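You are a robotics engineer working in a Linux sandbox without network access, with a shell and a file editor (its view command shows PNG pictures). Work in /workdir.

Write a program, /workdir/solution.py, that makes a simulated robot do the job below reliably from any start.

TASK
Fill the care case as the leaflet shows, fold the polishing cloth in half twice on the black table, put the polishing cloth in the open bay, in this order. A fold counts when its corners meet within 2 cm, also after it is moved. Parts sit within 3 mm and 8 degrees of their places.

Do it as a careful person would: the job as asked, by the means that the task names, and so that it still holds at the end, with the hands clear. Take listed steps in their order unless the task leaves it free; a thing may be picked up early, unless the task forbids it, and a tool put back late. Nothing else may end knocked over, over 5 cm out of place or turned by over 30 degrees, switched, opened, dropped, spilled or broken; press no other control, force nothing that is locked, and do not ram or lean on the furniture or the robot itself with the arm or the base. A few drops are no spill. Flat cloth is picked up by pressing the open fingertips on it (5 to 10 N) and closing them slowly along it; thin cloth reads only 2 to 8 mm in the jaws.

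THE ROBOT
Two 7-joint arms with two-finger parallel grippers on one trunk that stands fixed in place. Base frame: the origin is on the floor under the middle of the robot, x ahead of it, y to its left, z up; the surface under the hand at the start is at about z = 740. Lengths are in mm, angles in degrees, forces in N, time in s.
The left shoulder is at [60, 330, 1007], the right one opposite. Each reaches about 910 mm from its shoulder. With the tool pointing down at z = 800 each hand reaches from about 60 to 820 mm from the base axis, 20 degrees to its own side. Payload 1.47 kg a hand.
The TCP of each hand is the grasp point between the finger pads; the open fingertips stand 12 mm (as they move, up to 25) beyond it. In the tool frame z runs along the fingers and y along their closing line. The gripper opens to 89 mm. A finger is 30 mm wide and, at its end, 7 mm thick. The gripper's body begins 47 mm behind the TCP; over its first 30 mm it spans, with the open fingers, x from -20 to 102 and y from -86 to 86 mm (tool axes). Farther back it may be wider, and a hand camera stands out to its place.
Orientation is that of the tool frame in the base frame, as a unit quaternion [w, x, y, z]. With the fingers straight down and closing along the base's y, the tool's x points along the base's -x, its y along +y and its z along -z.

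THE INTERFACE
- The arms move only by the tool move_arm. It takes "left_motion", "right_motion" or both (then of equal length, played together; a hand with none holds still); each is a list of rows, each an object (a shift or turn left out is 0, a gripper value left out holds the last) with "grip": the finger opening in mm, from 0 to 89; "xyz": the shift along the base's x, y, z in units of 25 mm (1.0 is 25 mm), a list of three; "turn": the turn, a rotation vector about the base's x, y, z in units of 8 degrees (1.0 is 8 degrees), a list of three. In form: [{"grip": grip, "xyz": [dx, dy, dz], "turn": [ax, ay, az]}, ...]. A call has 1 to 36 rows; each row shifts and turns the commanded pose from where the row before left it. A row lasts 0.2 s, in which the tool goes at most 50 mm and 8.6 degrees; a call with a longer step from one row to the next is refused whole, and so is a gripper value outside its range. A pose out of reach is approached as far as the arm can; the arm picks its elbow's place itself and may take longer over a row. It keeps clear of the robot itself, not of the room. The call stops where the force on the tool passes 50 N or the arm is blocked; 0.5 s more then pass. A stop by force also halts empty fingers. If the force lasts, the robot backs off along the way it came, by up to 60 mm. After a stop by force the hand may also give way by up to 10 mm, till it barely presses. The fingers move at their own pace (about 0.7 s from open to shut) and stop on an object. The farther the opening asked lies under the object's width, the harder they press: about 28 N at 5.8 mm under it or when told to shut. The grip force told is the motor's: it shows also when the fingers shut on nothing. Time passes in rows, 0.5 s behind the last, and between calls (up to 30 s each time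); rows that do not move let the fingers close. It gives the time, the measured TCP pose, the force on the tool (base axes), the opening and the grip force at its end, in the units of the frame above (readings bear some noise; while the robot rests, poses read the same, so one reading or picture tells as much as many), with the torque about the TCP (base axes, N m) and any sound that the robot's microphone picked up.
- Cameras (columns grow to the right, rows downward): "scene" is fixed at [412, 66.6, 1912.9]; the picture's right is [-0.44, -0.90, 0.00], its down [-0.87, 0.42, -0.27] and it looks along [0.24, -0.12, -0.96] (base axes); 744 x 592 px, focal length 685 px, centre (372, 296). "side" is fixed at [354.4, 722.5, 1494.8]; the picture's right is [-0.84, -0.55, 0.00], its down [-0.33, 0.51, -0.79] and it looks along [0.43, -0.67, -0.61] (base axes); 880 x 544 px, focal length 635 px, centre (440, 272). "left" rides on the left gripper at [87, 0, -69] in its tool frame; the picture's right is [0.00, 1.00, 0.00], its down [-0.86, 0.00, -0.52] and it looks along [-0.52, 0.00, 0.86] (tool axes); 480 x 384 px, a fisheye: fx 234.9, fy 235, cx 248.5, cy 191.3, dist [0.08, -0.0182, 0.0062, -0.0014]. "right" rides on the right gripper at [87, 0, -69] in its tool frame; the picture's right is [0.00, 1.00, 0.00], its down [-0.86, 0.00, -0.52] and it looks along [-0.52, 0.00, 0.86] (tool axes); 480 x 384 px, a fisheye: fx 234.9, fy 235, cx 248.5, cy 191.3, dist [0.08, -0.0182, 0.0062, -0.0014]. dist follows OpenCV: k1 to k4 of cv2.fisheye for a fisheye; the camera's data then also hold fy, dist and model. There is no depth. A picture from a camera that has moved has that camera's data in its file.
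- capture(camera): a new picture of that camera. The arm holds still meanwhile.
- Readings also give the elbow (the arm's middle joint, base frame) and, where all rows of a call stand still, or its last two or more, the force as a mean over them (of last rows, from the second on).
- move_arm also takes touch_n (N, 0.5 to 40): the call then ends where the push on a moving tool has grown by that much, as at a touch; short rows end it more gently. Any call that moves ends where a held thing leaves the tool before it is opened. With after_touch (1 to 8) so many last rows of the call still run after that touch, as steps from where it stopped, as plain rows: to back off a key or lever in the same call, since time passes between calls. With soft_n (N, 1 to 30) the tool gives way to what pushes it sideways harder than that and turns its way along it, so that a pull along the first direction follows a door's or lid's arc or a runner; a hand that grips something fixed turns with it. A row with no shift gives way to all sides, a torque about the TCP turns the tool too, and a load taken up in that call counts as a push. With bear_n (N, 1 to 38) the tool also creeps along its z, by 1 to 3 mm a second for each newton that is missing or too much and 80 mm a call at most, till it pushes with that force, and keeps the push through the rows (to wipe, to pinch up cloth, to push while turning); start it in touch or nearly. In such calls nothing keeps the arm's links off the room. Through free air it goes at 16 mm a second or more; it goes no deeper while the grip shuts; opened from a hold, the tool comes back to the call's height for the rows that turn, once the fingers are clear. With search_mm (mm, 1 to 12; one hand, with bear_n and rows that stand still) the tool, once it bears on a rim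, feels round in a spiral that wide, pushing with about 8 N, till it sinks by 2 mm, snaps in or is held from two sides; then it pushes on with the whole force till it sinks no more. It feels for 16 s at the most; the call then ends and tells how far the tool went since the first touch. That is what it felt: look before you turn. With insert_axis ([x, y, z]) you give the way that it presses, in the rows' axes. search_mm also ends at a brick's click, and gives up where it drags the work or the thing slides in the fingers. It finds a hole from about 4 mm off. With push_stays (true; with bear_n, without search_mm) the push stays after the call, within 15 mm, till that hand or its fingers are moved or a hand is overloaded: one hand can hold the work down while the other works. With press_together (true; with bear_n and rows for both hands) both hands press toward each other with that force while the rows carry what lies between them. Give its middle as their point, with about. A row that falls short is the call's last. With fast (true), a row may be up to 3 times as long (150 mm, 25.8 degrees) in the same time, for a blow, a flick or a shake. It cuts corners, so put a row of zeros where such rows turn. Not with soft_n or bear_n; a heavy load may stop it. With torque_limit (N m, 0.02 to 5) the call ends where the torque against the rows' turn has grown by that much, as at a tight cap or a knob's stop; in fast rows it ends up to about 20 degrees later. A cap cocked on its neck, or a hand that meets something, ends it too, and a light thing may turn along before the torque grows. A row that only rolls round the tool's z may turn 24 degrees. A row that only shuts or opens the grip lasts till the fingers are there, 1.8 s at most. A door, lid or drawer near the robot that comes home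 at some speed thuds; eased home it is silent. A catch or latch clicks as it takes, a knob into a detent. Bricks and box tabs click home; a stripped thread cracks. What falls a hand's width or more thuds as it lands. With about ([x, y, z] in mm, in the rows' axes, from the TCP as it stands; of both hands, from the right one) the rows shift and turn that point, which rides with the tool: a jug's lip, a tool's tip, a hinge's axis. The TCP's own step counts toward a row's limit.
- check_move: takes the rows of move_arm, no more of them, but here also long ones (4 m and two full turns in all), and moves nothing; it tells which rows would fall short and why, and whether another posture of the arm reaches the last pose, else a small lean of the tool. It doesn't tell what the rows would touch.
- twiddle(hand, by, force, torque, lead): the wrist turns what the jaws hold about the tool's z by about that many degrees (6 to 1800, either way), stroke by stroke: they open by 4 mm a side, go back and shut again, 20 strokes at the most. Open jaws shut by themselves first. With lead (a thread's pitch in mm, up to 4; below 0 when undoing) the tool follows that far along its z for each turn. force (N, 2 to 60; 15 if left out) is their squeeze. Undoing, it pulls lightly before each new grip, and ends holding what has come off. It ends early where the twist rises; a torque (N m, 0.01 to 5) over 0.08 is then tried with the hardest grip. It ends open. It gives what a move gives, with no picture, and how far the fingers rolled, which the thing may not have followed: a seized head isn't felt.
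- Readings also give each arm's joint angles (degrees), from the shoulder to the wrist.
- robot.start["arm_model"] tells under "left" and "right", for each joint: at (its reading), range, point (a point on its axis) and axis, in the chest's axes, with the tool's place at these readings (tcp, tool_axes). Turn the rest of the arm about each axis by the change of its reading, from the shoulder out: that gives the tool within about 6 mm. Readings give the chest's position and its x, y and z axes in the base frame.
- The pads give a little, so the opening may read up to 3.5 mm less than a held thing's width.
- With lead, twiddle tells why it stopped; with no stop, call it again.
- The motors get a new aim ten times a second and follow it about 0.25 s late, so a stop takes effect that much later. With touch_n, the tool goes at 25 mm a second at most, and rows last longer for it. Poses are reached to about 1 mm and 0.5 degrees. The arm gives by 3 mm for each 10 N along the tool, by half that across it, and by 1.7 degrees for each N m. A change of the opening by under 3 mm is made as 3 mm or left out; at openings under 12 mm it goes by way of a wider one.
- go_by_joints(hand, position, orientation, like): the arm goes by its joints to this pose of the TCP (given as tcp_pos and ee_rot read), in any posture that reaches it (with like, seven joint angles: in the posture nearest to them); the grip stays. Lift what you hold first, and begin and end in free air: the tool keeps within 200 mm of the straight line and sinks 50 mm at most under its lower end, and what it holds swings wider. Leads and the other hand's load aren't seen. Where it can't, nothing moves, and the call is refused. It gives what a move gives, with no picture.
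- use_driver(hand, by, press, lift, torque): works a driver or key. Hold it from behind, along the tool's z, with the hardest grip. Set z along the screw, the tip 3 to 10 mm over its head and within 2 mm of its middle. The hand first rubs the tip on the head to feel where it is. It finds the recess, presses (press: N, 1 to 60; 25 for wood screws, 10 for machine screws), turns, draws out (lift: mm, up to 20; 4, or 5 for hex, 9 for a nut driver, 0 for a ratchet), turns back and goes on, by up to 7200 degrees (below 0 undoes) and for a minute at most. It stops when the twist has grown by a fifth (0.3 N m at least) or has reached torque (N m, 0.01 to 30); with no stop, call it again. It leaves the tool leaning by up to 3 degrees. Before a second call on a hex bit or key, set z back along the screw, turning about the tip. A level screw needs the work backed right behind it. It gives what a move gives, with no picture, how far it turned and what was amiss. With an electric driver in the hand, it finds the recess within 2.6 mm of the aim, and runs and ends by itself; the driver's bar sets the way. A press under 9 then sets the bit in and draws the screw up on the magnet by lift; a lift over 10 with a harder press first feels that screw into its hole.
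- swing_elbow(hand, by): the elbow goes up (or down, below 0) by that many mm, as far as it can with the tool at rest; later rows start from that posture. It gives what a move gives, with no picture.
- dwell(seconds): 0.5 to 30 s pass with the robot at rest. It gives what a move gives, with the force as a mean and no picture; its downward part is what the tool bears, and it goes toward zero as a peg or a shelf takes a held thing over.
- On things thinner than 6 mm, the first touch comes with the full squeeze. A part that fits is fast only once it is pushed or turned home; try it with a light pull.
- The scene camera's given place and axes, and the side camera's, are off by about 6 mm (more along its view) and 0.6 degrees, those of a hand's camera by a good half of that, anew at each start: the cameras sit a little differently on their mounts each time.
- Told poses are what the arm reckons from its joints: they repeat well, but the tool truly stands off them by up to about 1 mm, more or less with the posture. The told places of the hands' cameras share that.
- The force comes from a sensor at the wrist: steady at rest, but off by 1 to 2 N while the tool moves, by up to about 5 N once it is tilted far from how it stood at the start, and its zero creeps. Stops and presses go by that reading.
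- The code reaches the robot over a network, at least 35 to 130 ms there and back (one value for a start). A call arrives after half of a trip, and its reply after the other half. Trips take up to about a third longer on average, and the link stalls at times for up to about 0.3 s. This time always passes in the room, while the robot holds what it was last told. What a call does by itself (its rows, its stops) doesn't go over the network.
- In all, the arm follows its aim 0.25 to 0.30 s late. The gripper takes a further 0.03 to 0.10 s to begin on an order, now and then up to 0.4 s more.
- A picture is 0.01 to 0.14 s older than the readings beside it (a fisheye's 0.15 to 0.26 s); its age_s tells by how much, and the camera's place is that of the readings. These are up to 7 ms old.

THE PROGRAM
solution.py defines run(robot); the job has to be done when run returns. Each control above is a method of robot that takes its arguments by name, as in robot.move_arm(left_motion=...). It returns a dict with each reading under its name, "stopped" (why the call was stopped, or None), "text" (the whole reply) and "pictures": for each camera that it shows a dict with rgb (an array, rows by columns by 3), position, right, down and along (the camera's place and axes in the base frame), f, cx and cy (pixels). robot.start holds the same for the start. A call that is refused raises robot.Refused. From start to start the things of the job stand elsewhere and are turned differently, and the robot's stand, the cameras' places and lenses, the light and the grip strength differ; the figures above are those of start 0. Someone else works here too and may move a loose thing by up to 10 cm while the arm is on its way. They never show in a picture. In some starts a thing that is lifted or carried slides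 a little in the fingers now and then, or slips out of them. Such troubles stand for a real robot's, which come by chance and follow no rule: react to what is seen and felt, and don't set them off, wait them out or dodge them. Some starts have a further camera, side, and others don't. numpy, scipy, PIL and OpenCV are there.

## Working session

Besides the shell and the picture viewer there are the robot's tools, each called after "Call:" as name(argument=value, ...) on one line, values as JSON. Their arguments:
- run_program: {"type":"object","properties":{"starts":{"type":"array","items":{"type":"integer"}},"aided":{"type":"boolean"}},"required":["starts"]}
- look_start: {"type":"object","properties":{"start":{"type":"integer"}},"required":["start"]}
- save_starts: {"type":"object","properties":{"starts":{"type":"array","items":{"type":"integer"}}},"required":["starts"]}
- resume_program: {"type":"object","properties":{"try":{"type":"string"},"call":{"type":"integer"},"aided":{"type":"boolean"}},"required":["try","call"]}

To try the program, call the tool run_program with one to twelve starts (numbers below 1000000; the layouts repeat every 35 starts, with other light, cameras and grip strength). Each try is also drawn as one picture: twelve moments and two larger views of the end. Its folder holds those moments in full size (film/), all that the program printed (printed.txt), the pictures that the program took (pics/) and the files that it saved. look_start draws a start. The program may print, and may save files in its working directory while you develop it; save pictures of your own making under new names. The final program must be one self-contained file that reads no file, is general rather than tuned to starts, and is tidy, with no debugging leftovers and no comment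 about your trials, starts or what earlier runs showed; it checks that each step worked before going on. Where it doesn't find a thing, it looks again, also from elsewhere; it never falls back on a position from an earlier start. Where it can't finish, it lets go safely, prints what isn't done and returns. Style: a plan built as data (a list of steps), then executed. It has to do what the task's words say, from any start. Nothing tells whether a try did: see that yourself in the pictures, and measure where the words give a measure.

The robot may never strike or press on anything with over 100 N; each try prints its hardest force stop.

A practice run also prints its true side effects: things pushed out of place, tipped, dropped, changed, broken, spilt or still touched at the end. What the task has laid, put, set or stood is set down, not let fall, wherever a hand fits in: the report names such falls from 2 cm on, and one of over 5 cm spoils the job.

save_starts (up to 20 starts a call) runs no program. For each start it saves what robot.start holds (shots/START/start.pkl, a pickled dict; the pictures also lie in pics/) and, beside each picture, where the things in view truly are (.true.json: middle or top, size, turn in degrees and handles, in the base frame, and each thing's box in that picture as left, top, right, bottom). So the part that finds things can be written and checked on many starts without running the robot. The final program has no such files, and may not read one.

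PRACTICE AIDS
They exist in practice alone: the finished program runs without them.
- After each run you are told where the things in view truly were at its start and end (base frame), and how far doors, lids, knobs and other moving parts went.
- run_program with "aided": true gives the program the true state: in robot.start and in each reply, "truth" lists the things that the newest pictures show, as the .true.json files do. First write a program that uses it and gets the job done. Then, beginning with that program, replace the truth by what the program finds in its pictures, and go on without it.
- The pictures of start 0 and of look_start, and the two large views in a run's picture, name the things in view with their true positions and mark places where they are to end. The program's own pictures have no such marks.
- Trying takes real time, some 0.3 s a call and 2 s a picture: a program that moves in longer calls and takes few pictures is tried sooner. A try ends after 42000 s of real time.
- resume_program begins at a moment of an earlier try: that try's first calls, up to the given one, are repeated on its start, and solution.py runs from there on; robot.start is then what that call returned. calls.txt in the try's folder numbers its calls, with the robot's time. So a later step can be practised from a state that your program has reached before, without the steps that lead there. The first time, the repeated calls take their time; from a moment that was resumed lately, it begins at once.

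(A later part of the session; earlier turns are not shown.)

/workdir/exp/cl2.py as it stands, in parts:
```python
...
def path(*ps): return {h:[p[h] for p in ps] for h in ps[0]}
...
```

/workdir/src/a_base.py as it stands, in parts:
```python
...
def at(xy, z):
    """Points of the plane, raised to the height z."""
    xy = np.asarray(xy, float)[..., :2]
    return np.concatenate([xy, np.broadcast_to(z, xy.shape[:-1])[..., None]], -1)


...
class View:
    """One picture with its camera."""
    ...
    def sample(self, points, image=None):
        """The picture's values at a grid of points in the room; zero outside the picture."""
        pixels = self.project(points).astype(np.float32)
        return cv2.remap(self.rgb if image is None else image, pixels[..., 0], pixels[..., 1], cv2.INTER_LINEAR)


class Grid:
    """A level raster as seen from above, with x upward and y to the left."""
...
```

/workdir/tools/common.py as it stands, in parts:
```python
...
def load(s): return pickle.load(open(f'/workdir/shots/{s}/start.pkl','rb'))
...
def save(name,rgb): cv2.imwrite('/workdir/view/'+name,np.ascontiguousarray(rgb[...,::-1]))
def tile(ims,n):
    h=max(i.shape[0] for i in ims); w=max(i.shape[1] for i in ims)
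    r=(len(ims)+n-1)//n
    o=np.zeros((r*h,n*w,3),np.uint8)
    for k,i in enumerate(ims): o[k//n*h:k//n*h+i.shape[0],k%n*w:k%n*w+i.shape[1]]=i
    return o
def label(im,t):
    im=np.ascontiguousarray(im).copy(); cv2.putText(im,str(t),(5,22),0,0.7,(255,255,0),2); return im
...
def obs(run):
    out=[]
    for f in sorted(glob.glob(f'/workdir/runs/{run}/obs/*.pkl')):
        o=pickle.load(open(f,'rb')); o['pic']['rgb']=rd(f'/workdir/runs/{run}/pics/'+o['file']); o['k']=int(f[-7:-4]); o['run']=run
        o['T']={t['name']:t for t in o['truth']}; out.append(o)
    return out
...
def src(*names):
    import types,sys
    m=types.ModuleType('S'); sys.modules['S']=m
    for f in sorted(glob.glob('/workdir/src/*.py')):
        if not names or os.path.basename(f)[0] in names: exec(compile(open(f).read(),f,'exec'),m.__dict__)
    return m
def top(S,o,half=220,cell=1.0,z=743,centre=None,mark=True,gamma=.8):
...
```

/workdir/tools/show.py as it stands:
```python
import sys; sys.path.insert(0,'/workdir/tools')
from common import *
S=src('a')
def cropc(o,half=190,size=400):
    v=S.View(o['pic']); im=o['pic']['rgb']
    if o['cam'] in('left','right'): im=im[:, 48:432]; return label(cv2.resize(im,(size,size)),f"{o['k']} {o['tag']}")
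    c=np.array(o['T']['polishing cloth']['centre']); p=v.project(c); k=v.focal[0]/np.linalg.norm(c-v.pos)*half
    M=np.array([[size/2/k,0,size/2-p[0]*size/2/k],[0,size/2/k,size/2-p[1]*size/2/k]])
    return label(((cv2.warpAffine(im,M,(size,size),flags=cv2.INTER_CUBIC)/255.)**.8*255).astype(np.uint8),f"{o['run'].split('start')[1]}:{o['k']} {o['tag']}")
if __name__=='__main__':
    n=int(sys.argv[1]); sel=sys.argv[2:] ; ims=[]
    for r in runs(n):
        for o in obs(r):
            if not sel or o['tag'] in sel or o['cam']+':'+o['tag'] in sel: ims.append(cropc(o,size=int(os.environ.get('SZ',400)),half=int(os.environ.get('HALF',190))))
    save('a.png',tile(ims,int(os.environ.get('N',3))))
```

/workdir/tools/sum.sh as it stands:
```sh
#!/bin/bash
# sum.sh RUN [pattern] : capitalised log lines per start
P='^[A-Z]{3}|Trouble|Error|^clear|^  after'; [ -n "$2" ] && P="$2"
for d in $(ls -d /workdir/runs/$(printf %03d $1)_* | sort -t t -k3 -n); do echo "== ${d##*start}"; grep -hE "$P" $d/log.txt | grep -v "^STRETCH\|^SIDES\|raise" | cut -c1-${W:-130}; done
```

Call:
run_program(starts=[1,4,22,6,8,13,16,5,7,12,17,29], aided=true)

```text
start 1: the program ran to its end; ended at 218 s after 108 calls; force stops 0; side effects: care cloth is still touched; picture: runs/014_start1/film.png
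truly, at the start (base frame, mm): care case middle [668.0, -293.0, 760.0], turned 107.0 degrees; groove wash bottle middle [569.0, 278.0, 789.0], turned 128.0 degrees; stylus drops vial middle [530.0, 510.0, 770.0], turned -6.0 degrees; bubble level middle [627.0, 426.0, 756.0], turned 90.0 degrees; singles adapter middle [445.0, 291.0, 759.0], turned -22.0 degrees; tip putty pot middle [752.0, 194.0, 760.0], turned 25.0 degrees; groove brush middle [443.0, 471.0, 759.0], turned -10.0 degrees; polishing cloth middle [600.0, 55.0, 756.0], its own corners [[579.0, 166.0, 741.0], [599.0, 69.0, 741.0], [704.0, -52.0, 741.0], [492.0, 5.0, 741.0]], 30% lying open; black table top [750.0, -20.0, 740.0], turned -90.0 degrees; open bay top [727.0, -275.0, 748.0], turned 107.0 degrees
truly, at the end (base frame, mm): care case middle [668.0, -293.0, 760.0], turned 107.0 degrees; groove wash bottle middle [425.0, 580.0, 789.0], turned 128.0 degrees; stylus drops vial middle [530.0, 510.0, 770.0], turned -6.0 degrees; bubble level middle [627.0, 426.0, 756.0], turned 90.0 degrees; singles adapter middle [494.0, 579.0, 759.0], turned -20.0 degrees; tip putty pot middle [573.0, 579.0, 760.0], turned 22.0 degrees; groove brush middle [443.0, 471.0, 759.0], turned -10.0 degrees; polishing cloth middle [528.0, -4.0, 878.0], its own corners [[546.0, -27.0, 830.0], [539.0, -68.0, 849.0], [562.0, -71.0, 843.0], [543.0, -12.0, 837.0]], 11% lying open; black table top [750.0, -20.0, 740.0], turned -90.0 degrees; open bay top [727.0, -275.0, 748.0], turned 107.0 degrees

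start 4: the program ran to its end; ended at 265 s after 123 calls; force stops 1, the hardest at 58 N; side effects: none; picture: runs/014_start4/film.png
truly, at the start (base frame, mm): care case middle [553.0, -411.0, 760.0], turned 54.0 degrees; groove wash bottle middle [396.0, 152.0, 789.0], turned 54.0 degrees; stylus drops vial middle [419.0, 318.0, 770.0], turned -127.0 degrees; bubble level middle [356.0, -14.0, 756.0], turned 114.0 degrees; singles adapter middle [640.0, 108.0, 759.0], turned -142.0 degrees; tip putty pot middle [377.0, 381.0, 760.0], turned 174.0 degrees; groove brush middle [574.0, 203.0, 759.0], turned -36.0 degrees; polishing cloth middle [500.0, 5.0, 756.0], its own corners [[479.0, 116.0, 741.0], [499.0, 19.0, 741.0], [604.0, -102.0, 741.0], [392.0, -45.0, 741.0]], 30% lying open; black table top [650.0, -70.0, 740.0], turned -90.0 degrees; open bay top [603.0, -447.0, 748.0], turned 54.0 degrees
truly, at the end (base frame, mm): care case middle [553.0, -411.0, 760.0], turned 54.0 degrees; groove wash bottle middle [328.0, 529.0, 789.0], turned 53.0 degrees; stylus drops vial middle [394.0, 531.0, 770.0], turned -126.0 degrees; bubble level middle [325.0, 459.0, 756.0], turned 140.0 degrees; singles adapter middle [465.0, 530.0, 759.0], turned -143.0 degrees; tip putty pot middle [377.0, 381.0, 760.0], turned 174.0 degrees; groove brush middle [535.0, 529.0, 759.0], turned -36.0 degrees; polishing cloth middle [603.0, -448.0, 758.0], its own corners [[649.0, -512.0, 749.0], [629.0, -544.0, 749.0], [626.0, -546.0, 750.0], [632.0, -483.0, 749.0]], 23% lying open; black table top [650.0, -70.0, 740.0], turned -90.0 degrees; open bay top [603.0, -447.0, 748.0], turned 54.0 degrees

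start 22: the program ran to its end; ended at 203 s after 99 calls; force stops 0; side effects: care cloth is still touched; picture: runs/014_start22/film.png
truly, at the start (base frame, mm): care case middle [528.0, -340.0, 760.0], turned 113.0 degrees; groove wash bottle middle [385.0, 226.0, 789.0], turned 29.0 degrees; stylus drops vial middle [692.0, 294.0, 770.0], turned 89.0 degrees; bubble level middle [576.0, 281.0, 756.0], turned -16.0 degrees; singles adapter middle [348.0, 297.0, 759.0], turned 142.0 degrees; tip putty pot middle [585.0, 475.0, 760.0], turned 130.0 degrees; groove brush middle [728.0, 120.0, 759.0], turned -16.0 degrees; polishing cloth middle [500.0, 5.0, 756.0], its own corners [[479.0, 116.0, 741.0], [499.0, 19.0, 741.0], [604.0, -102.0, 741.0], [392.0, -45.0, 741.0]], 30% lying open; black table top [650.0, -70.0, 740.0], turned -90.0 degrees; open bay top [584.0, -316.0, 748.0], turned 113.0 degrees; care kit leaflet middle [857.0, -135.0, 873.0], turned -93.0 degrees
truly, at the end (base frame, mm): care case middle [528.0, -340.0, 760.0], turned 113.0 degrees; groove wash bottle middle [325.0, 530.0, 789.0], turned 29.0 degrees; stylus drops vial middle [395.0, 531.0, 770.0], turned 90.0 degrees; bubble level middle [466.0, 529.0, 756.0], turned -16.0 degrees; singles adapter middle [536.0, 529.0, 759.0], turned 140.0 degrees; tip putty pot middle [585.0, 475.0, 760.0], turned 130.0 degrees; groove brush middle [324.0, 450.0, 759.0], turned -16.0 degrees; polishing cloth middle [432.0, -4.0, 836.0], its own corners [[448.0, -56.0, 796.0], [452.0, -65.0, 810.0], [458.0, -74.0, 811.0], [446.0, -59.0, 805.0]], 12% lying open; black table top [650.0, -70.0, 740.0], turned -90.0 degrees; open bay top [584.0, -316.0, 748.0], turned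 113.0 degrees; care kit leaflet middle [857.0, -135.0, 873.0], turned -93.0 degrees

start 6: the program ran to its end; ended at 206 s after 103 calls; force stops 0; side effects: care cloth is still touched; picture: runs/014_start6/film.png
truly, at the start (base frame, mm): care case middle [561.0, -441.0, 760.0], turned -163.0 degrees; groove wash bottle middle [439.0, 283.0, 789.0], turned -110.0 degrees; stylus drops vial middle [728.0, 19.0, 770.0], turned 132.0 degrees; bubble level middle [391.0, 193.0, 756.0], turned 0.0 degrees; singles adapter middle [631.0, 353.0, 759.0], turned -158.0 degrees; tip putty pot middle [408.0, 89.0, 760.0], turned -75.0 degrees; groove brush middle [641.0, 201.0, 759.0], turned -72.0 degrees; polishing cloth middle [547.0, -52.0, 757.0], its own corners [[515.0, 60.0, 741.0], [537.0, -28.0, 741.0], [657.0, -147.0, 741.0], [467.0, -79.0, 741.0]], 26% lying open; black table top [700.0, -70.0, 740.0], turned -90.0 degrees; open bay top [543.0, -383.0, 748.0], turned -163.0 degrees
truly, at the end (base frame, mm): care case middle [561.0, -441.0, 760.0], turned -163.0 degrees; groove wash bottle middle [375.0, 531.0, 789.0], turned -109.0 degrees; stylus drops vial middle [447.0, 529.0, 770.0], turned 132.0 degrees; bubble level middle [516.0, 530.0, 756.0], turned 1.0 degrees; singles adapter middle [631.0, 353.0, 759.0], turned -158.0 degrees; tip putty pot middle [585.0, 531.0, 760.0], turned -74.0 degrees; groove brush middle [375.0, 451.0, 759.0], turned -72.0 degrees; polishing cloth middle [455.0, -13.0, 843.0], its own corners [[476.0, -83.0, 805.0], [480.0, -75.0, 808.0], [484.0, -81.0, 808.0], [463.0, -72.0, 814.0]], 10% lying open; black table top [700.0, -70.0, 740.0], turned -90.0 degrees; open bay top [543.0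, -383.0, 748.0], turned -163.0 degrees; care kit leaflet middle [888.0, 5.0, 873.0], turned -89.0 degrees

start 8: the program ran to its end; ended at 226 s after 108 calls; force stops 0; side effects: care cloth is still touched; picture: runs/014_start8/film.png
truly, at the start (base frame, mm): care case middle [673.0, -273.0, 760.0], turned 19.0 degrees; groove wash bottle middle [614.0, 468.0, 789.0], turned -74.0 degrees; stylus drops vial middle [480.0, 73.0, 770.0], turned -110.0 degrees; bubble level middle [759.0, 297.0, 756.0], turned 19.0 degrees; singles adapter middle [530.0, 228.0, 759.0], turned 104.0 degrees; tip putty pot middle [607.0, 357.0, 760.0], turned 91.0 degrees; groove brush middle [472.0, 507.0, 759.0], turned 51.0 degrees; polishing cloth middle [617.0, 133.0, 759.0], its own corners [[592.0, 246.0, 741.0], [604.0, 152.0, 741.0], [721.0, 57.0, 741.0], [527.0, 112.0, 741.0]], 26% lying open; black table top [750.0, 80.0, 740.0], turned -90.0 degrees; open bay top [693.0, -331.0, 748.0], turned 19.0 degrees
truly, at the end (base frame, mm): care case middle [673.0, -273.0, 760.0], turned 19.0 degrees; groove wash bottle middle [614.0, 468.0, 789.0], turned -74.0 degrees; stylus drops vial middle [425.0, 680.0, 770.0], turned -110.0 degrees; bubble level middle [496.0, 679.0, 756.0], turned 19.0 degrees; singles adapter middle [564.0, 679.0, 759.0], turned 105.0 degrees; tip putty pot middle [637.0, 680.0, 760.0], turned 90.0 degrees; groove brush middle [472.0, 507.0, 759.0], turned 51.0 degrees; polishing cloth middle [512.0, 50.0, 877.0], its own corners [[550.0, 14.0, 809.0], [550.0, 13.0, 859.0], [550.0, 25.0, 865.0], [527.0, 6.0, 825.0]], 12% lying open; black table top [750.0, 80.0, 740.0], turned -90.0 degrees; open bay top [693.0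, -331.0, 748.0], turned 19.0 degrees

start 13: the program ran to its end; ended at 184 s after 87 calls; force stops 0; side effects: care cloth is still touched; picture: runs/014_start13/film.png
truly, at the start (base frame, mm): care case middle [631.0, -365.0, 760.0], turned -139.0 degrees; groove wash bottle middle [671.0, 424.0, 789.0], turned 23.0 degrees; stylus drops vial middle [658.0, 188.0, 770.0], turned -42.0 degrees; bubble level middle [502.0, 407.0, 756.0], turned -62.0 degrees; singles adapter middle [397.0, 112.0, 759.0], turned -97.0 degrees; tip putty pot middle [599.0, 399.0, 760.0], turned 77.0 degrees; groove brush middle [428.0, 499.0, 759.0], turned -85.0 degrees; polishing cloth middle [602.0, 91.0, 757.0], its own corners [[580.0, 206.0, 741.0], [590.0, 96.0, 741.0], [710.0, 2.0, 741.0], [507.0, 62.0, 741.0]], 28% lying open; black table top [700.0, 30.0, 740.0], turned -90.0 degrees; open bay top [591.0, -318.0, 748.0], turned -139.0 degrees
truly, at the end (base frame, mm): care case middle [631.0, -365.0, 760.0], turned -139.0 degrees; groove wash bottle middle [671.0, 424.0, 789.0], turned 23.0 degrees; stylus drops vial middle [375.0, 629.0, 770.0], turned -44.0 degrees; bubble level middle [502.0, 407.0, 756.0], turned -62.0 degrees; singles adapter middle [444.0, 630.0, 759.0], turned -92.0 degrees; tip putty pot middle [599.0, 399.0, 760.0], turned 77.0 degrees; groove brush middle [428.0, 499.0, 759.0], turned -85.0 degrees; polishing cloth middle [459.0, -14.0, 833.0], its own corners [[531.0, -25.0, 793.0], [528.0, -31.0, 803.0], [532.0, -34.0, 808.0], [517.0, -17.0, 787.0]], 9% lying open; black table top [700.0, 30.0, 740.0], turned -90.0 degrees; open bay top [591.0, -318.0, 748.0], turned -139.0 degrees; care kit leaflet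 middle [885.0, 145.0, 873.0], turned -97.0 degrees

start 16: the program ran to its end; ended at 215 s after 105 calls; force stops 0; side effects: care cloth is still touched; picture: runs/014_start16/film.png
truly, at the start (base frame, mm): care case middle [647.0, -325.0, 760.0], turned -101.0 degrees; groove wash bottle middle [655.0, 257.0, 789.0], turned -107.0 degrees; stylus drops vial middle [661.0, 151.0, 770.0], turned -95.0 degrees; bubble level middle [507.0, 268.0, 756.0], turned -156.0 degrees; singles adapter middle [457.0, 410.0, 759.0], turned 103.0 degrees; tip putty pot middle [584.0, 304.0, 760.0], turned 41.0 degrees; groove brush middle [424.0, 294.0, 759.0], turned -100.0 degrees; polishing cloth middle [547.0, 35.0, 759.0], its own corners [[520.0, 149.0, 741.0], [543.0, 56.0, 741.0], [651.0, -69.0, 741.0], [453.0, 19.0, 741.0]], 29% lying open; black table top [700.0, -20.0, 740.0], turned -90.0 degrees; open bay top [587.0, -314.0, 748.0], turned -101.0 degrees; care kit leaflet middle [841.0, 114.0, 873.0], turned -93.0 degrees
truly, at the end (base frame, mm): care case middle [647.0, -325.0, 760.0], turned -101.0 degrees; groove wash bottle middle [374.0, 580.0, 789.0], turned -108.0 degrees; stylus drops vial middle [445.0, 581.0, 770.0], turned -95.0 degrees; bubble level middle [376.0, 501.0, 756.0], turned -168.0 degrees; singles adapter middle [457.0, 410.0, 759.0], turned 103.0 degrees; tip putty pot middle [515.0, 580.0, 760.0], turned 41.0 degrees; groove brush middle [585.0, 580.0, 759.0], turned -100.0 degrees; polishing cloth middle [458.0, -18.0, 844.0], its own corners [[471.0, -83.0, 804.0], [476.0, -76.0, 808.0], [493.0, -69.0, 811.0], [468.0, -85.0, 817.0]], 11% lying open; black table top [700.0, -20.0, 740.0],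 turned -90.0 degrees; open bay top [587.0, -314.0, 748.0], turned -101.0 degrees; care kit leaflet middle [841.0, 114.0, 873.0], turned -93.0 degrees

start 5: the program ran to its end; ended at 150 s after 77 calls; force stops 0; side effects: care cloth is still touched; picture: runs/014_start5/film.png
truly, at the start (base frame, mm): care case middle [571.0, -311.0, 760.0], turned 137.0 degrees; groove wash bottle middle [638.0, 171.0, 789.0], turned 99.0 degrees; stylus drops vial middle [344.0, 491.0, 770.0], turned -151.0 degrees; bubble level middle [444.0, 398.0, 756.0], turned 68.0 degrees; singles adapter middle [664.0, 494.0, 759.0], turned 24.0 degrees; tip putty pot middle [346.0, 214.0, 760.0], turned 104.0 degrees; groove brush middle [396.0, 131.0, 759.0], turned 177.0 degrees; polishing cloth middle [463.0, 67.0, 757.0], its own corners [[458.0, 170.0, 741.0], [449.0, 70.0, 741.0], [534.0, -6.0, 746.0], [389.0, 94.0, 741.0]], 25% lying open; black table top [650.0, 30.0, 740.0], turned -90.0 degrees; open bay top [612.0, -267.0, 748.0], turned 137.0 degrees
truly, at the end (base frame, mm): care case middle [571.0, -311.0, 760.0], turned 137.0 degrees; groove wash bottle middle [325.0, 631.0, 789.0], turned 103.0 degrees; stylus drops vial middle [344.0, 491.0, 770.0], turned -151.0 degrees; bubble level middle [444.0, 398.0, 756.0], turned 68.0 degrees; singles adapter middle [664.0, 494.0, 759.0], turned 24.0 degrees; tip putty pot middle [395.0, 630.0, 760.0], turned 103.0 degrees; groove brush middle [465.0, 630.0, 759.0], turned 177.0 degrees; polishing cloth middle [567.0, 14.0, 748.0], its own corners [[484.0, -57.0, 753.0], [516.0, 53.0, 741.0], [515.0, 168.0, 741.0], [549.0, -111.0, 742.0]], 37% lying open; black table top [650.0, 30.0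, 740.0], turned -90.0 degrees; open bay top [612.0, -267.0, 748.0], turned 137.0 degrees; care kit leaflet middle [858.0, 126.0, 873.0], turned -96.0 degrees

start 7: the program ran to its end; ended at 61 s after 28 calls; force stops 0; side effects: care cloth is still touched; picture: runs/014_start7/film.png
truly, at the start (base frame, mm): care case middle [704.0, -376.0, 760.0], turned -173.0 degrees; groove wash bottle middle [792.0, 260.0, 789.0], turned 153.0 degrees; stylus drops vial middle [583.0, 297.0, 770.0], turned 147.0 degrees; bubble level middle [549.0, 495.0, 756.0], turned 134.0 degrees; singles adapter middle [622.0, 372.0, 759.0], turned 136.0 degrees; tip putty pot middle [736.0, 412.0, 760.0], turned 29.0 degrees; groove brush middle [518.0, 378.0, 759.0], turned 147.0 degrees; polishing cloth middle [613.0, 9.0, 762.0], its own corners [[561.0, 111.0, 741.0], [623.0, 16.0, 741.0], [703.0, -14.0, 754.0], [546.0, -1.0, 741.0]], 20% lying open; black table top [750.0, -20.0, 740.0], turned -90.0 degrees; open bay top [697.0, -316.0, 748.0], turned -173.0 degrees
truly, at the end (base frame, mm): care case middle [704.0, -376.0, 760.0], turned -173.0 degrees; groove wash bottle middle [427.0, 580.0, 789.0], turned 154.0 degrees; stylus drops vial middle [494.0, 580.0, 770.0], turned 145.0 degrees; bubble level middle [549.0, 495.0, 756.0], turned 134.0 degrees; singles adapter middle [622.0, 372.0, 759.0], turned 136.0 degrees; tip putty pot middle [736.0, 412.0, 760.0], turned 29.0 degrees; groove brush middle [518.0, 378.0, 759.0], turned 147.0 degrees; polishing cloth middle [447.0, 8.0, 1026.0], its own corners [[397.0, 12.0, 879.0], [449.0, -111.0, 1010.0], [440.0, 109.0, 1060.0], [450.0, -56.0, 1038.0]], 20% lying open; black table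 top [750.0, -20.0, 740.0], turned -90.0 degrees; open bay top [697.0, -316.0, 748.0], turned -173.0 degrees

start 12: the program ran to its end; ended at 66 s after 36 calls; force stops 0; side effects: care cloth is still touched; picture: runs/014_start12/film.png
truly, at the start (base frame, mm): care case middle [628.0, -441.0, 760.0], turned 173.0 degrees; groove wash bottle middle [704.0, 136.0, 789.0], turned 90.0 degrees; stylus drops vial middle [565.0, 202.0, 770.0], turned 65.0 degrees; bubble level middle [726.0, 457.0, 756.0], turned 146.0 degrees; singles adapter middle [480.0, 273.0, 759.0], turned 66.0 degrees; tip putty pot middle [397.0, 137.0, 760.0], turned 139.0 degrees; groove brush middle [573.0, 363.0, 759.0], turned 10.0 degrees; polishing cloth middle [557.0, -46.0, 763.0], its own corners [[556.0, 94.0, 747.0], [566.0, -40.0, 741.0], [619.0, -78.0, 745.0], [497.0, -26.0, 742.0]], 22% lying open; black table top [700.0, -70.0, 740.0], turned -90.0 degrees; open bay top [635.0, -380.0, 748.0], turned 173.0 degrees
truly, at the end (base frame, mm): care case middle [628.0, -441.0, 760.0], turned 173.0 degrees; groove wash bottle middle [420.0, 369.0, 757.0], turned 81.0 degrees; stylus drops vial middle [375.0, 530.0, 770.0], turned 65.0 degrees; bubble level middle [726.0, 457.0, 756.0], turned 146.0 degrees; singles adapter middle [445.0, 530.0, 759.0], turned 68.0 degrees; tip putty pot middle [516.0, 530.0, 760.0], turned 139.0 degrees; groove brush middle [573.0, 363.0, 759.0], turned 10.0 degrees; polishing cloth middle [624.0, 84.0, 775.0], its own corners [[498.0, 108.0, 741.0], [569.0, 8.0, 746.0], [728.0, 86.0, 741.0], [608.0, 41.0, 761.0]], 23% lying open; black table top [700.0, -70.0, 740.0], turned -90.0 degrees; open bay top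 [635.0, -380.0, 748.0], turned 173.0 degrees; care kit leaflet middle [888.0, -3.0, 873.0], turned -104.0 degrees

start 17: the program ran to its end; ended at 103 s after 52 calls; force stops 0; side effects: none; picture: runs/014_start17/film.png
truly, at the start (base frame, mm): care case middle [609.0, -255.0, 760.0], turned -159.0 degrees; groove wash bottle middle [514.0, 216.0, 789.0], turned -42.0 degrees; stylus drops vial middle [452.0, 485.0, 770.0], turned -79.0 degrees; bubble level middle [828.0, 479.0, 756.0], turned -54.0 degrees; singles adapter middle [711.0, 575.0, 759.0], turned -159.0 degrees; tip putty pot middle [712.0, 376.0, 760.0], turned -46.0 degrees; groove brush middle [517.0, 434.0, 759.0], turned -180.0 degrees; polishing cloth middle [560.0, 131.0, 761.0], its own corners [[516.0, 269.0, 743.0], [556.0, 142.0, 741.0], [657.0, 45.0, 741.0], [505.0, 138.0, 761.0]], 28% lying open; black table top [750.0, 80.0, 740.0], turned -90.0 degrees; open bay top [587.0, -198.0, 748.0], turned -159.0 degrees
truly, at the end (base frame, mm): care case middle [609.0, -255.0, 760.0], turned -159.0 degrees; groove wash bottle middle [426.0, 681.0, 789.0], turned -43.0 degrees; stylus drops vial middle [452.0, 485.0, 770.0], turned -79.0 degrees; bubble level middle [828.0, 479.0, 756.0], turned -54.0 degrees; singles adapter middle [711.0, 575.0, 759.0], turned -159.0 degrees; tip putty pot middle [495.0, 681.0, 760.0], turned -47.0 degrees; groove brush middle [565.0, 681.0, 759.0], turned 180.0 degrees; polishing cloth middle [683.0, 95.0, 748.0], its own corners [[486.0, 78.0, 741.0], [659.0, -33.0, 741.0], [733.0, 260.0, 743.0], [757.0, 36.0, 742.0]], 47% lying open; black table top [750.0, 80.0, 740.0], turned -90.0 degrees; open bay top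 [587.0, -198.0, 748.0], turned -159.0 degrees

start 29: the program ran to its end; ended at 194 s after 97 calls; force stops 0; side effects: care cloth is still touched; picture: runs/014_start29/film.png
truly, at the start (base frame, mm): care case middle [455.0, -385.0, 760.0], turned -103.0 degrees; groove wash bottle middle [548.0, 383.0, 789.0], turned -123.0 degrees; stylus drops vial middle [467.0, 406.0, 770.0], turned -74.0 degrees; bubble level middle [366.0, 276.0, 756.0], turned -20.0 degrees; singles adapter middle [680.0, 269.0, 759.0], turned -86.0 degrees; tip putty pot middle [463.0, 169.0, 760.0], turned -116.0 degrees; groove brush middle [276.0, 227.0, 759.0], turned 131.0 degrees; polishing cloth middle [374.0, -26.0, 761.0], its own corners [[337.0, 88.0, 741.0], [346.0, -30.0, 741.0], [460.0, -72.0, 748.0], [310.0, -10.0, 741.0]], 24% lying open; black table top [550.0, -120.0, 740.0], turned -90.0 degrees; open bay top [396.0, -371.0, 748.0], turned -103.0 degrees; care kit leaflet middle [757.0, -151.0, 873.0], turned -91.0 degrees
truly, at the end (base frame, mm): care case middle [455.0, -385.0, 760.0], turned -103.0 degrees; groove wash bottle middle [548.0, 383.0, 789.0], turned -123.0 degrees; stylus drops vial middle [467.0, 406.0, 770.0], turned -74.0 degrees; bubble level middle [227.0, 482.0, 756.0], turned -22.0 degrees; singles adapter middle [295.0, 481.0, 759.0], turned -84.0 degrees; tip putty pot middle [364.0, 481.0, 760.0], turned -117.0 degrees; groove brush middle [435.0, 481.0, 759.0], turned 131.0 degrees; polishing cloth middle [432.0, -54.0, 837.0], its own corners [[440.0, -101.0, 829.0], [458.0, -133.0, 810.0], [454.0, -45.0, 822.0], [439.0, -69.0, 787.0]], 12% lying open; black table top [550.0, -120.0, 740.0],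 turned -90.0 degrees; open bay top [396.0, -371.0, 748.0], turned -103.0 degrees; care kit leaflet middle [757.0, -151.0, 873.0], turned -91.0 degrees
```

```bash
cd /workdir; W=125 tools/sum.sh 14 '^(LAID|SMOOTH|VAR|PINCH|FOLD|HELD|CARRY|BAY|LIFT)|Trouble|Error' | sed -E 's/^(SMOOTH \[[^]]*\]).*\]\]/\1/; s/^(LAID).*\]\]/\1/; s/^((FOLD2|CARRY|BAY) \[[^]]*\]).*\]\]/\1/' | tr '\n' ';' | sed 's/==/\n==/g; s/, /,/g'; echo;  grep -E "^  \[" runs/014_start6/log.txt | tail -5 | cut -c1-330
```

```text
== 1;LAID 0.93;SMOOTH [292,315,293,287,434,405] 0.98;SMOOTH [292,314,294,301,434,415] 0.99;VAR 0;PINCH1 76 10 [(2.9,[122,125]),(2.4,[123,119])];FOLD1 [[12,5,3],[2,7,5]] 759.0;PINCH2 78 10 [3.6,4.0] [117,119,-127,-116];FOLD2 [5,15,23,22,14,19] 0.26 768.0;HELD 88 10 11.2 [-53,-49,-47,-61] [7,9,32,24,15,25];CARRY [18,36,51,23,47,16] 0.21 780.0;<run_path>.Trouble: the right arm fell short of its aim;
== 4;LAID 0.96;SMOOTH [293,315,298,313,436,426] 1.0;VAR 15;PINCH1 76 10 [(2.8,[123,115]),(2.4,[123,123])];FOLD1 [[8,4,2],[1,2,4]] 756.0;PINCH2 78 10 [4.1,5.6] [117,118,-118,-116];FOLD2 [7,6,25,12,13,19] 0.26 769.0;HELD 88 10 5.2 [-54,-54,-55,-52] [6,3,21,14,9,19];CARRY [9,43,60,15,52,21] 0.22 776.0;HELD 88 10 6.0 [-55,-49,-47,-50] [22,10,48,18,31,39];BAY [38,4,63,34,41,61] 0.23 781.0;
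== 5;LAID 0.47;SMOOTH [141,164,295,93,239,230] 0.48;SMOOTH [141,174,297,91,246,228] 0.48;VAR 15;PINCH1 76 10 [(38.0,[154,4]),(37.6,[56,-24])];FOLD1 [[131,95,0],[63,-65,-11]] 786.0;<run_path>.Trouble: the left arm fell short of its aim;
== 6;LAID 0.89;SMOOTH [293,282,292,267,416,386] 0.9;SMOOTH [292,280,288,282,417,390] 0.89;VAR 15;PINCH1 76 10 [(2.4,[121,93]),(2.4,[123,108])];FOLD1 [[6,10,1],[-1,11,3]] 751.0;PINCH2 78 10 [3.6,6.8] [114,118,-115,-103];FOLD2 [12,7,35,26,11,31] 0.26 767.0;<run_path>.Trouble: the left arm fell short of its aim;
== 7;<run_path>.Trouble: the left arm fell short of its aim;
== 8;LAID 0.95;SMOOTH [291,303,272,262,431,361] 0.96;SMOOTH [291,302,273,259,433,357] 0.96;VAR 0;PINCH1 76 10 [(3.7,[122,122]),(2.5,[122,85])];FOLD1 [[9,11,1],[-22,33,1]] 761.0;PINCH2 78 10 [3.7,10.5] [100,102,-130,-96];FOLD2 [48,9,28,61,46,20] 0.29 780.0;HELD 88 10 5.6 [-28,-15,-4,-38] [52,12,35,52,54,23];CARRY [46,6,31,22,42,34] 0.23 774.0;<run_path>.Trouble: the right arm fell short of its aim;
== 12;<run_path>.Trouble: the right arm fell short of its aim;
== 13;LAID 0.95;SMOOTH [294,313,297,314,433,428] 1.0;VAR 15;PINCH1 76 10 [(2.3,[120,124]),(2.3,[123,122])];FOLD1 [[4,2,2],[1,1,4]] 750.0;PINCH2 78 10 [4.3,4.0] [116,117,-113,-109];FOLD2 [6,3,14,9,5,13] 0.25 765.0;<run_path>.Trouble: the left arm fell short of its aim;
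== 16;LAID 0.95;SMOOTH [290,307,293,315,433,419] 0.99;VAR 0;PINCH1 76 10 [(3.4,[122,111]),(2.3,[122,123])];FOLD1 [[-4,16,1],[4,15,3]] 765.0;PINCH2 78 10 [5.3,5.3] [111,116,-117,-101];FOLD2 [10,9,34,29,6,33] 0.25 778.0;<run_path>.Trouble: the left arm fell short of its aim;
== 17;LAID 0.45;SMOOTH [201,286,223,283,290,124] 0.47;SMOOTH [206,302,225,274,307,120] 0.47;VAR 0;AttributeError: 'NoneType' object has no attribute 'tip';
== 22;LAID 0.96;SMOOTH [294,315,296,310,435,425] 1.0;VAR 0;PINCH1 76 10 [(3.6,[124,124]),(2.8,[122,123])];FOLD1 [[10,6,2],[4,5,4]] 756.0;PINCH2 78 10 [3.6,3.9] [117,120,-127,-116];FOLD2 [21,10,18,23,29,9] 0.27 770.0;<run_path>.Trouble: the left arm fell short of its aim;
== 29;LAID 0.46;SMOOTH [98,163,269,268,217,318] 0.51;SMOOTH [100,170,283,304,226,346] 0.53;VAR 15;PINCH1 76 10 [(4.4,[117,-1]),(2.4,[123,114])];FOLD1 [[-133,16,25],[1,-66,0]] 780.0;PINCH2 78 10 [2.0,6.5] [44,91,-43,-96];FOLD2 [52,99,37,47,74,66] 0.23 775.0;<run_path>.Trouble: the left arm fell short of its aim;
  [192.8 r1072] survey l [476.6,-31.4,922.7] y-41 l0 F[0.1,0.4,0.0] g88.7 J[68,21,-32,101,12,62,-8]  [[535, -89, 741], [541, -80, 745], [544, -86, 747], [510, -82, 741]] 0.26
  [195.5 r1081] carry2 l [460.9,-18.8,777.2] y-90 l0 F[0.2,0.4,-0.2] g88.7 J[60,29,-20,114,15,40,-59]  [[535, -89, 741], [541, -80, 745], [544, -86, 747], [510, -82, 741]] 0.26
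  [197.4 r1102] carry2 l [460.8,-19.1,760.7] y-90 l0 F[0.0,0.4,0.5] g86.0 J[60,31,-19,113,16,38,-60]  [[536, -90, 741], [540, -81, 745], [544, -87, 747], [510, -82, 741]] 0.26
  [202.6 r1221] carry2 l [464.1,-21.6,770.4] y-90 l1 F[0.8,0.4,9.9] g9.2 J[60,30,-19,114,15,38,-59]  [[504, -93, 741], [505, -84, 746], [509, -89, 748], [478, -84, 741]] 0.15
  [206.0 r1296] carry2 l [458.2,-15.0,867.5] y-90 l1 F[0.1,0.3,-0.2] g7.1 J[60,19,-21,111,9,53,-55]  [[476, -83, 805], [480, -75, 808], [484, -81, 808], [463, -72, 814]] 0.1
```

```bash
cd /workdir
python3 - <<'E'
import sys; sys.path.insert(0,'/workdir/tools')
from common import *
from show import cropc,S
ims=[]
for s in (1,4,22,6,13,16):
    for o in obs(f'014_start{s}'):
        if o['tag']=='fold2' and o['cam']=='left': ims.append(top(S,o,110,.66))
for s in (1,4):
    for o in obs(f'014_start{s}'):
        if o['tag'] in('hang3','down3','fold3','hang4','bay'): ims.append(cropc(o,130,333))
save('a.png',tile(ims,6))
E
```

```text
(no output)
```

View /workdir/view/a.png

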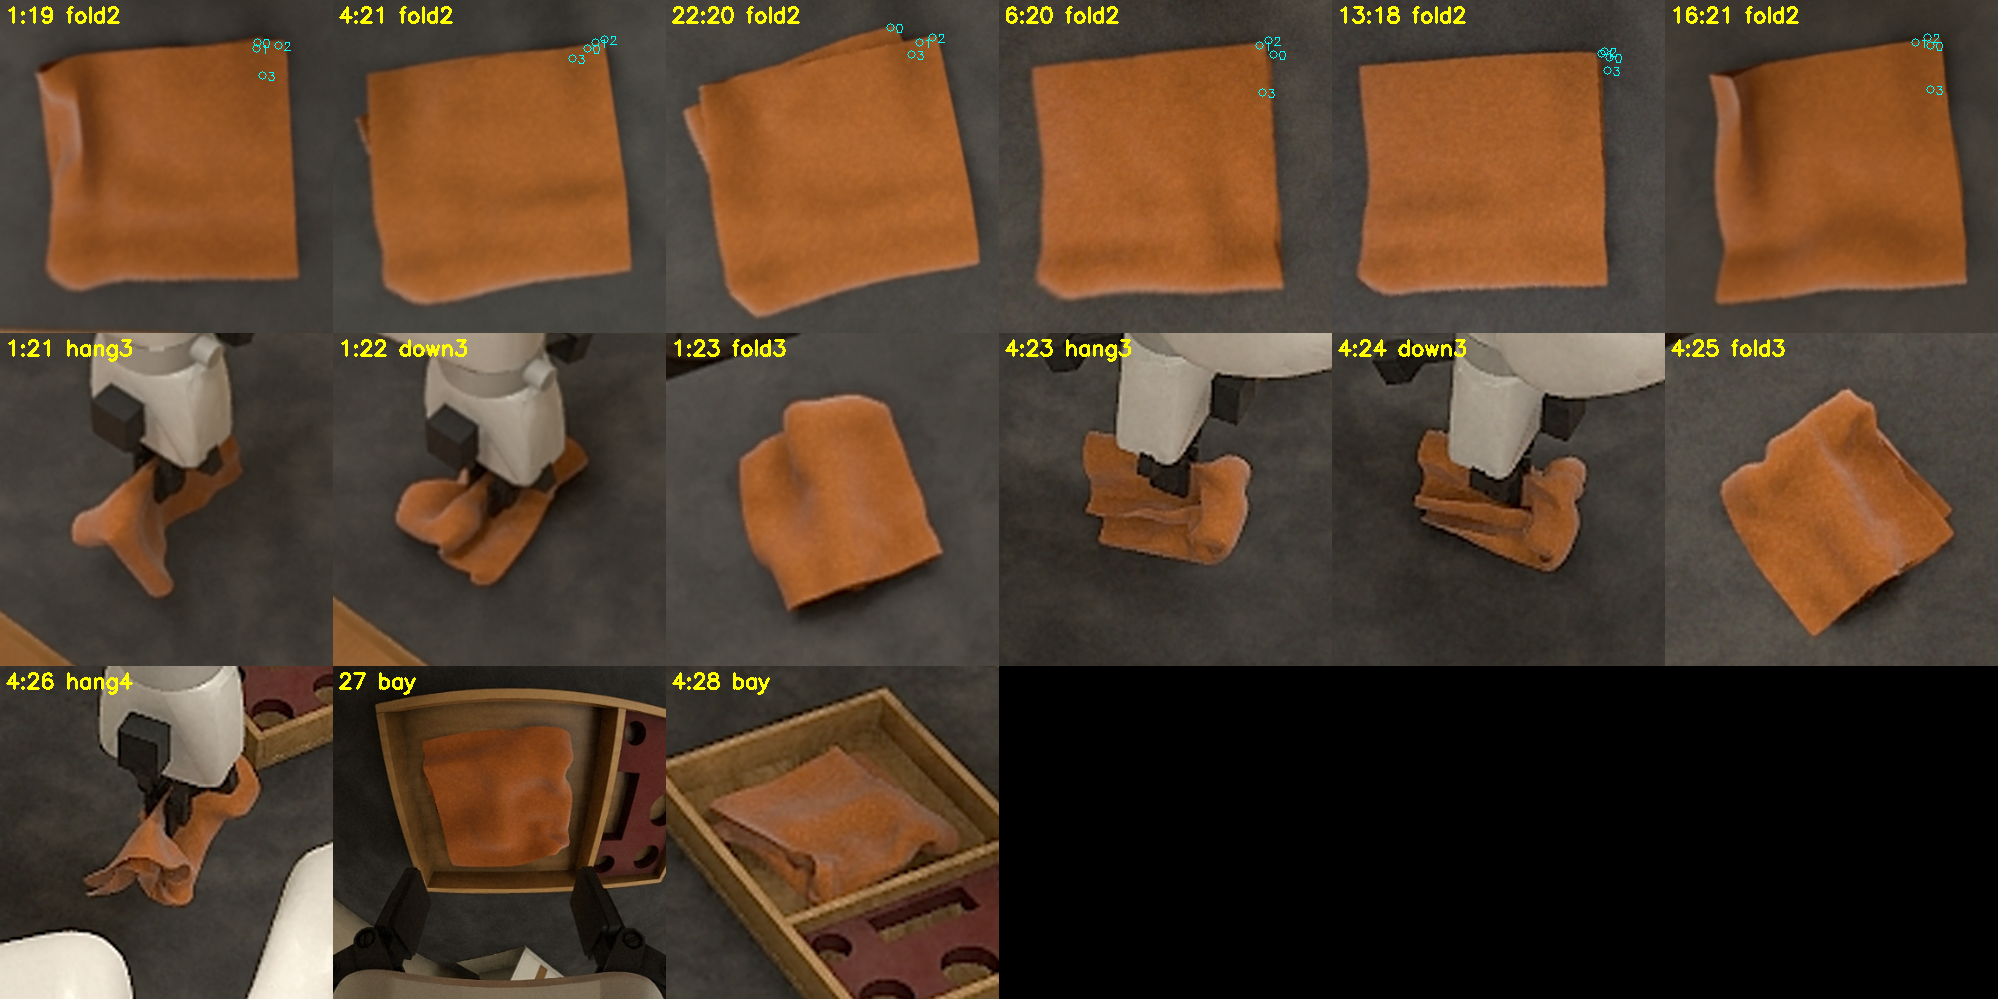

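```bash
cd /workdir; python3 - <<'E'
import sys; sys.path.insert(0,'/workdir/tools')
from common import *
from show import cropc,S
ims=[]
for s in (5,17,29,7,12,6,8):
    O=obs(f'014_start{s}')
    for o in O:
        if o['cam'] in('left','right') and o['tag'] in('heap','second','laid'): ims.append(top(S,o,200,1.25))
save('a.png',tile(ims,6))
E
for s in 7 12; do grep -E "^  \[" runs/014_start$s/log.txt | tail -4 | sed -E 's/  \[\[.*//' | cut -c1-260; done
```

```text
  [48.1 r223] do_pinch r [688.6,71.8,768.9] y24 l10 F[0.6,-0.1,1.0] g36.3 J[32,64,2,53,-4,52,11] stopped in row 3 (right hand): the force on the tool changed by as much as was asked; the commanded pose now lies on the row's line, as far along as the tool got [
  [55.4 r299] do_pinch r [691.6,73.4,771.0] y24 l11 F[0.7,0.4,6.8] g7.1 J[32,65,2,52,-4,52,11]
  [58.2 r329] do_pinch r [689.5,72.9,788.2] y24 l10 F[0.1,-0.4,-0.3] g3.6 J[32,63,2,52,-4,55,11]
  [61.0 r369] hang_lay l [450.2,113.3,1085.5] y114 l1 F[0.0,-18.2,-0.8] g1.7 J[24,-7,4,105,1,81,142] r [449.9,-55.3,1085.7] y33 l2 F[0.2,18.6,0.2] g4.0 J[28,-1,6,99,1,81,1]
  [59.7 r258] do_pinch l [588.8,-62.1,789.2] y63 l0 F[0.4,0.2,-0.2] g2.0 J[32,49,7,75,-7,56,103]
  [62.0 r281] experiment l [648.6,127.7,844.7] y108 l0 F[0.8,-0.1,0.1] g2.0 J[22,36,-4,86,3,57,125]
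  [64.8 r309] survey r [515.3,-30.2,925.4] y33 l0 F[-0.2,-0.2,0.1] g88.8 J[44,17,-12,103,4,61,-3]
  [66.4 r326] do_pinch r [585.2,38.9,884.2] y-3 l0 F[-0.6,-0.1,0.0] g36.0 J[46,39,-15,76,10,66,33] right hand out of reach, approached as far as the arm can: row 4 (row 4: the arm would meet the other arm; short by 8.0 mm and 3.0 degrees) [[498, 108, 741], [56
```

View /workdir/view/a.png

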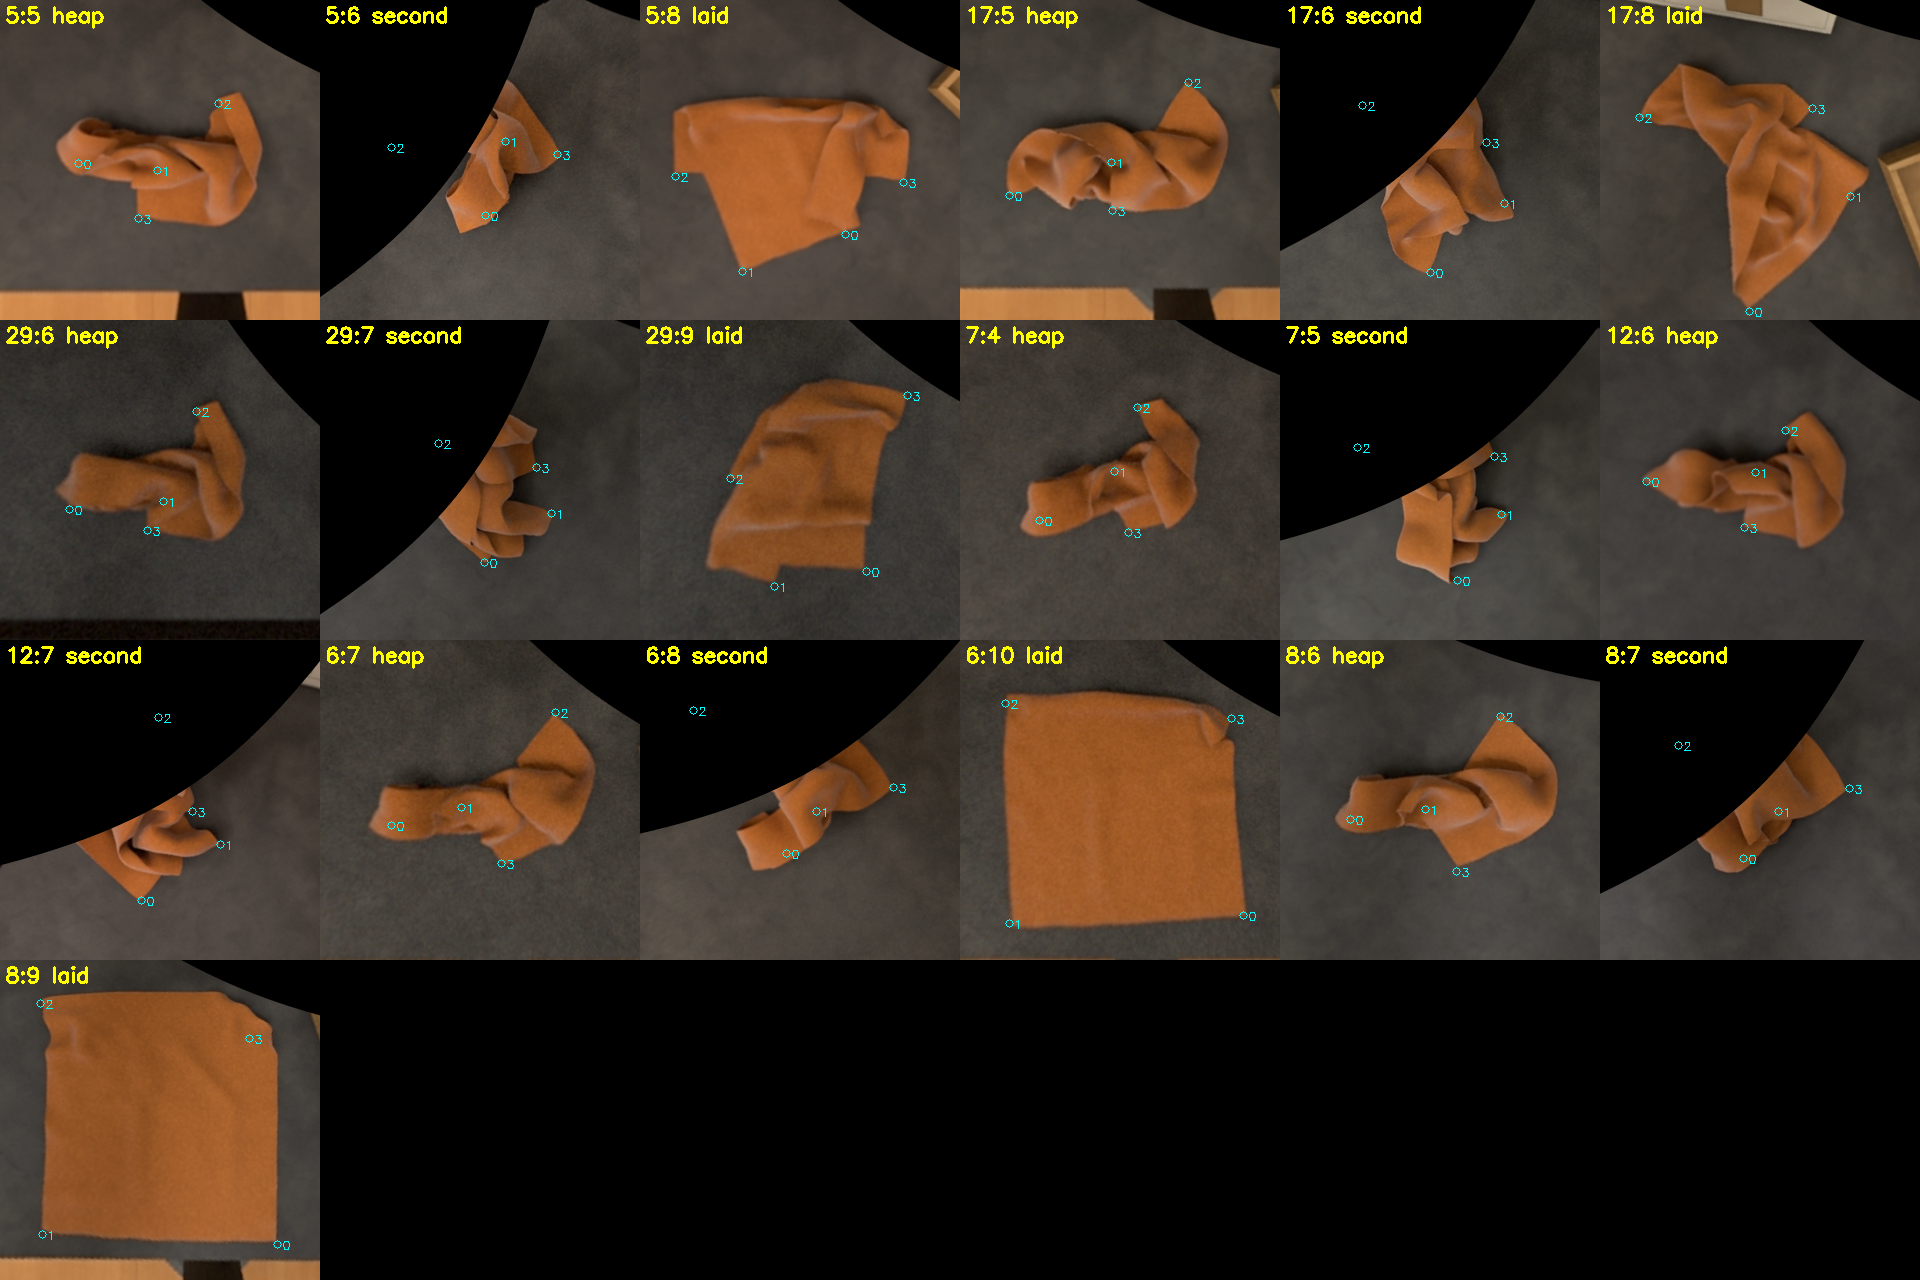

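```bash
cd /workdir; python3 - <<'E'
import sys; sys.path.insert(0,'/workdir/tools')
from common import *
S=src('a')
ims=[]
g=S.Grid([600,0],np.array([520,800]),4.0)
for s in range(0,35):
    st=load(s); v=S.View(st['pictures']['scene'])
    ims.append(label(v.sample(S.at(g.xy,740)),s))
save('a.png',tile(ims,5))
E
```

```text
(no output)
```

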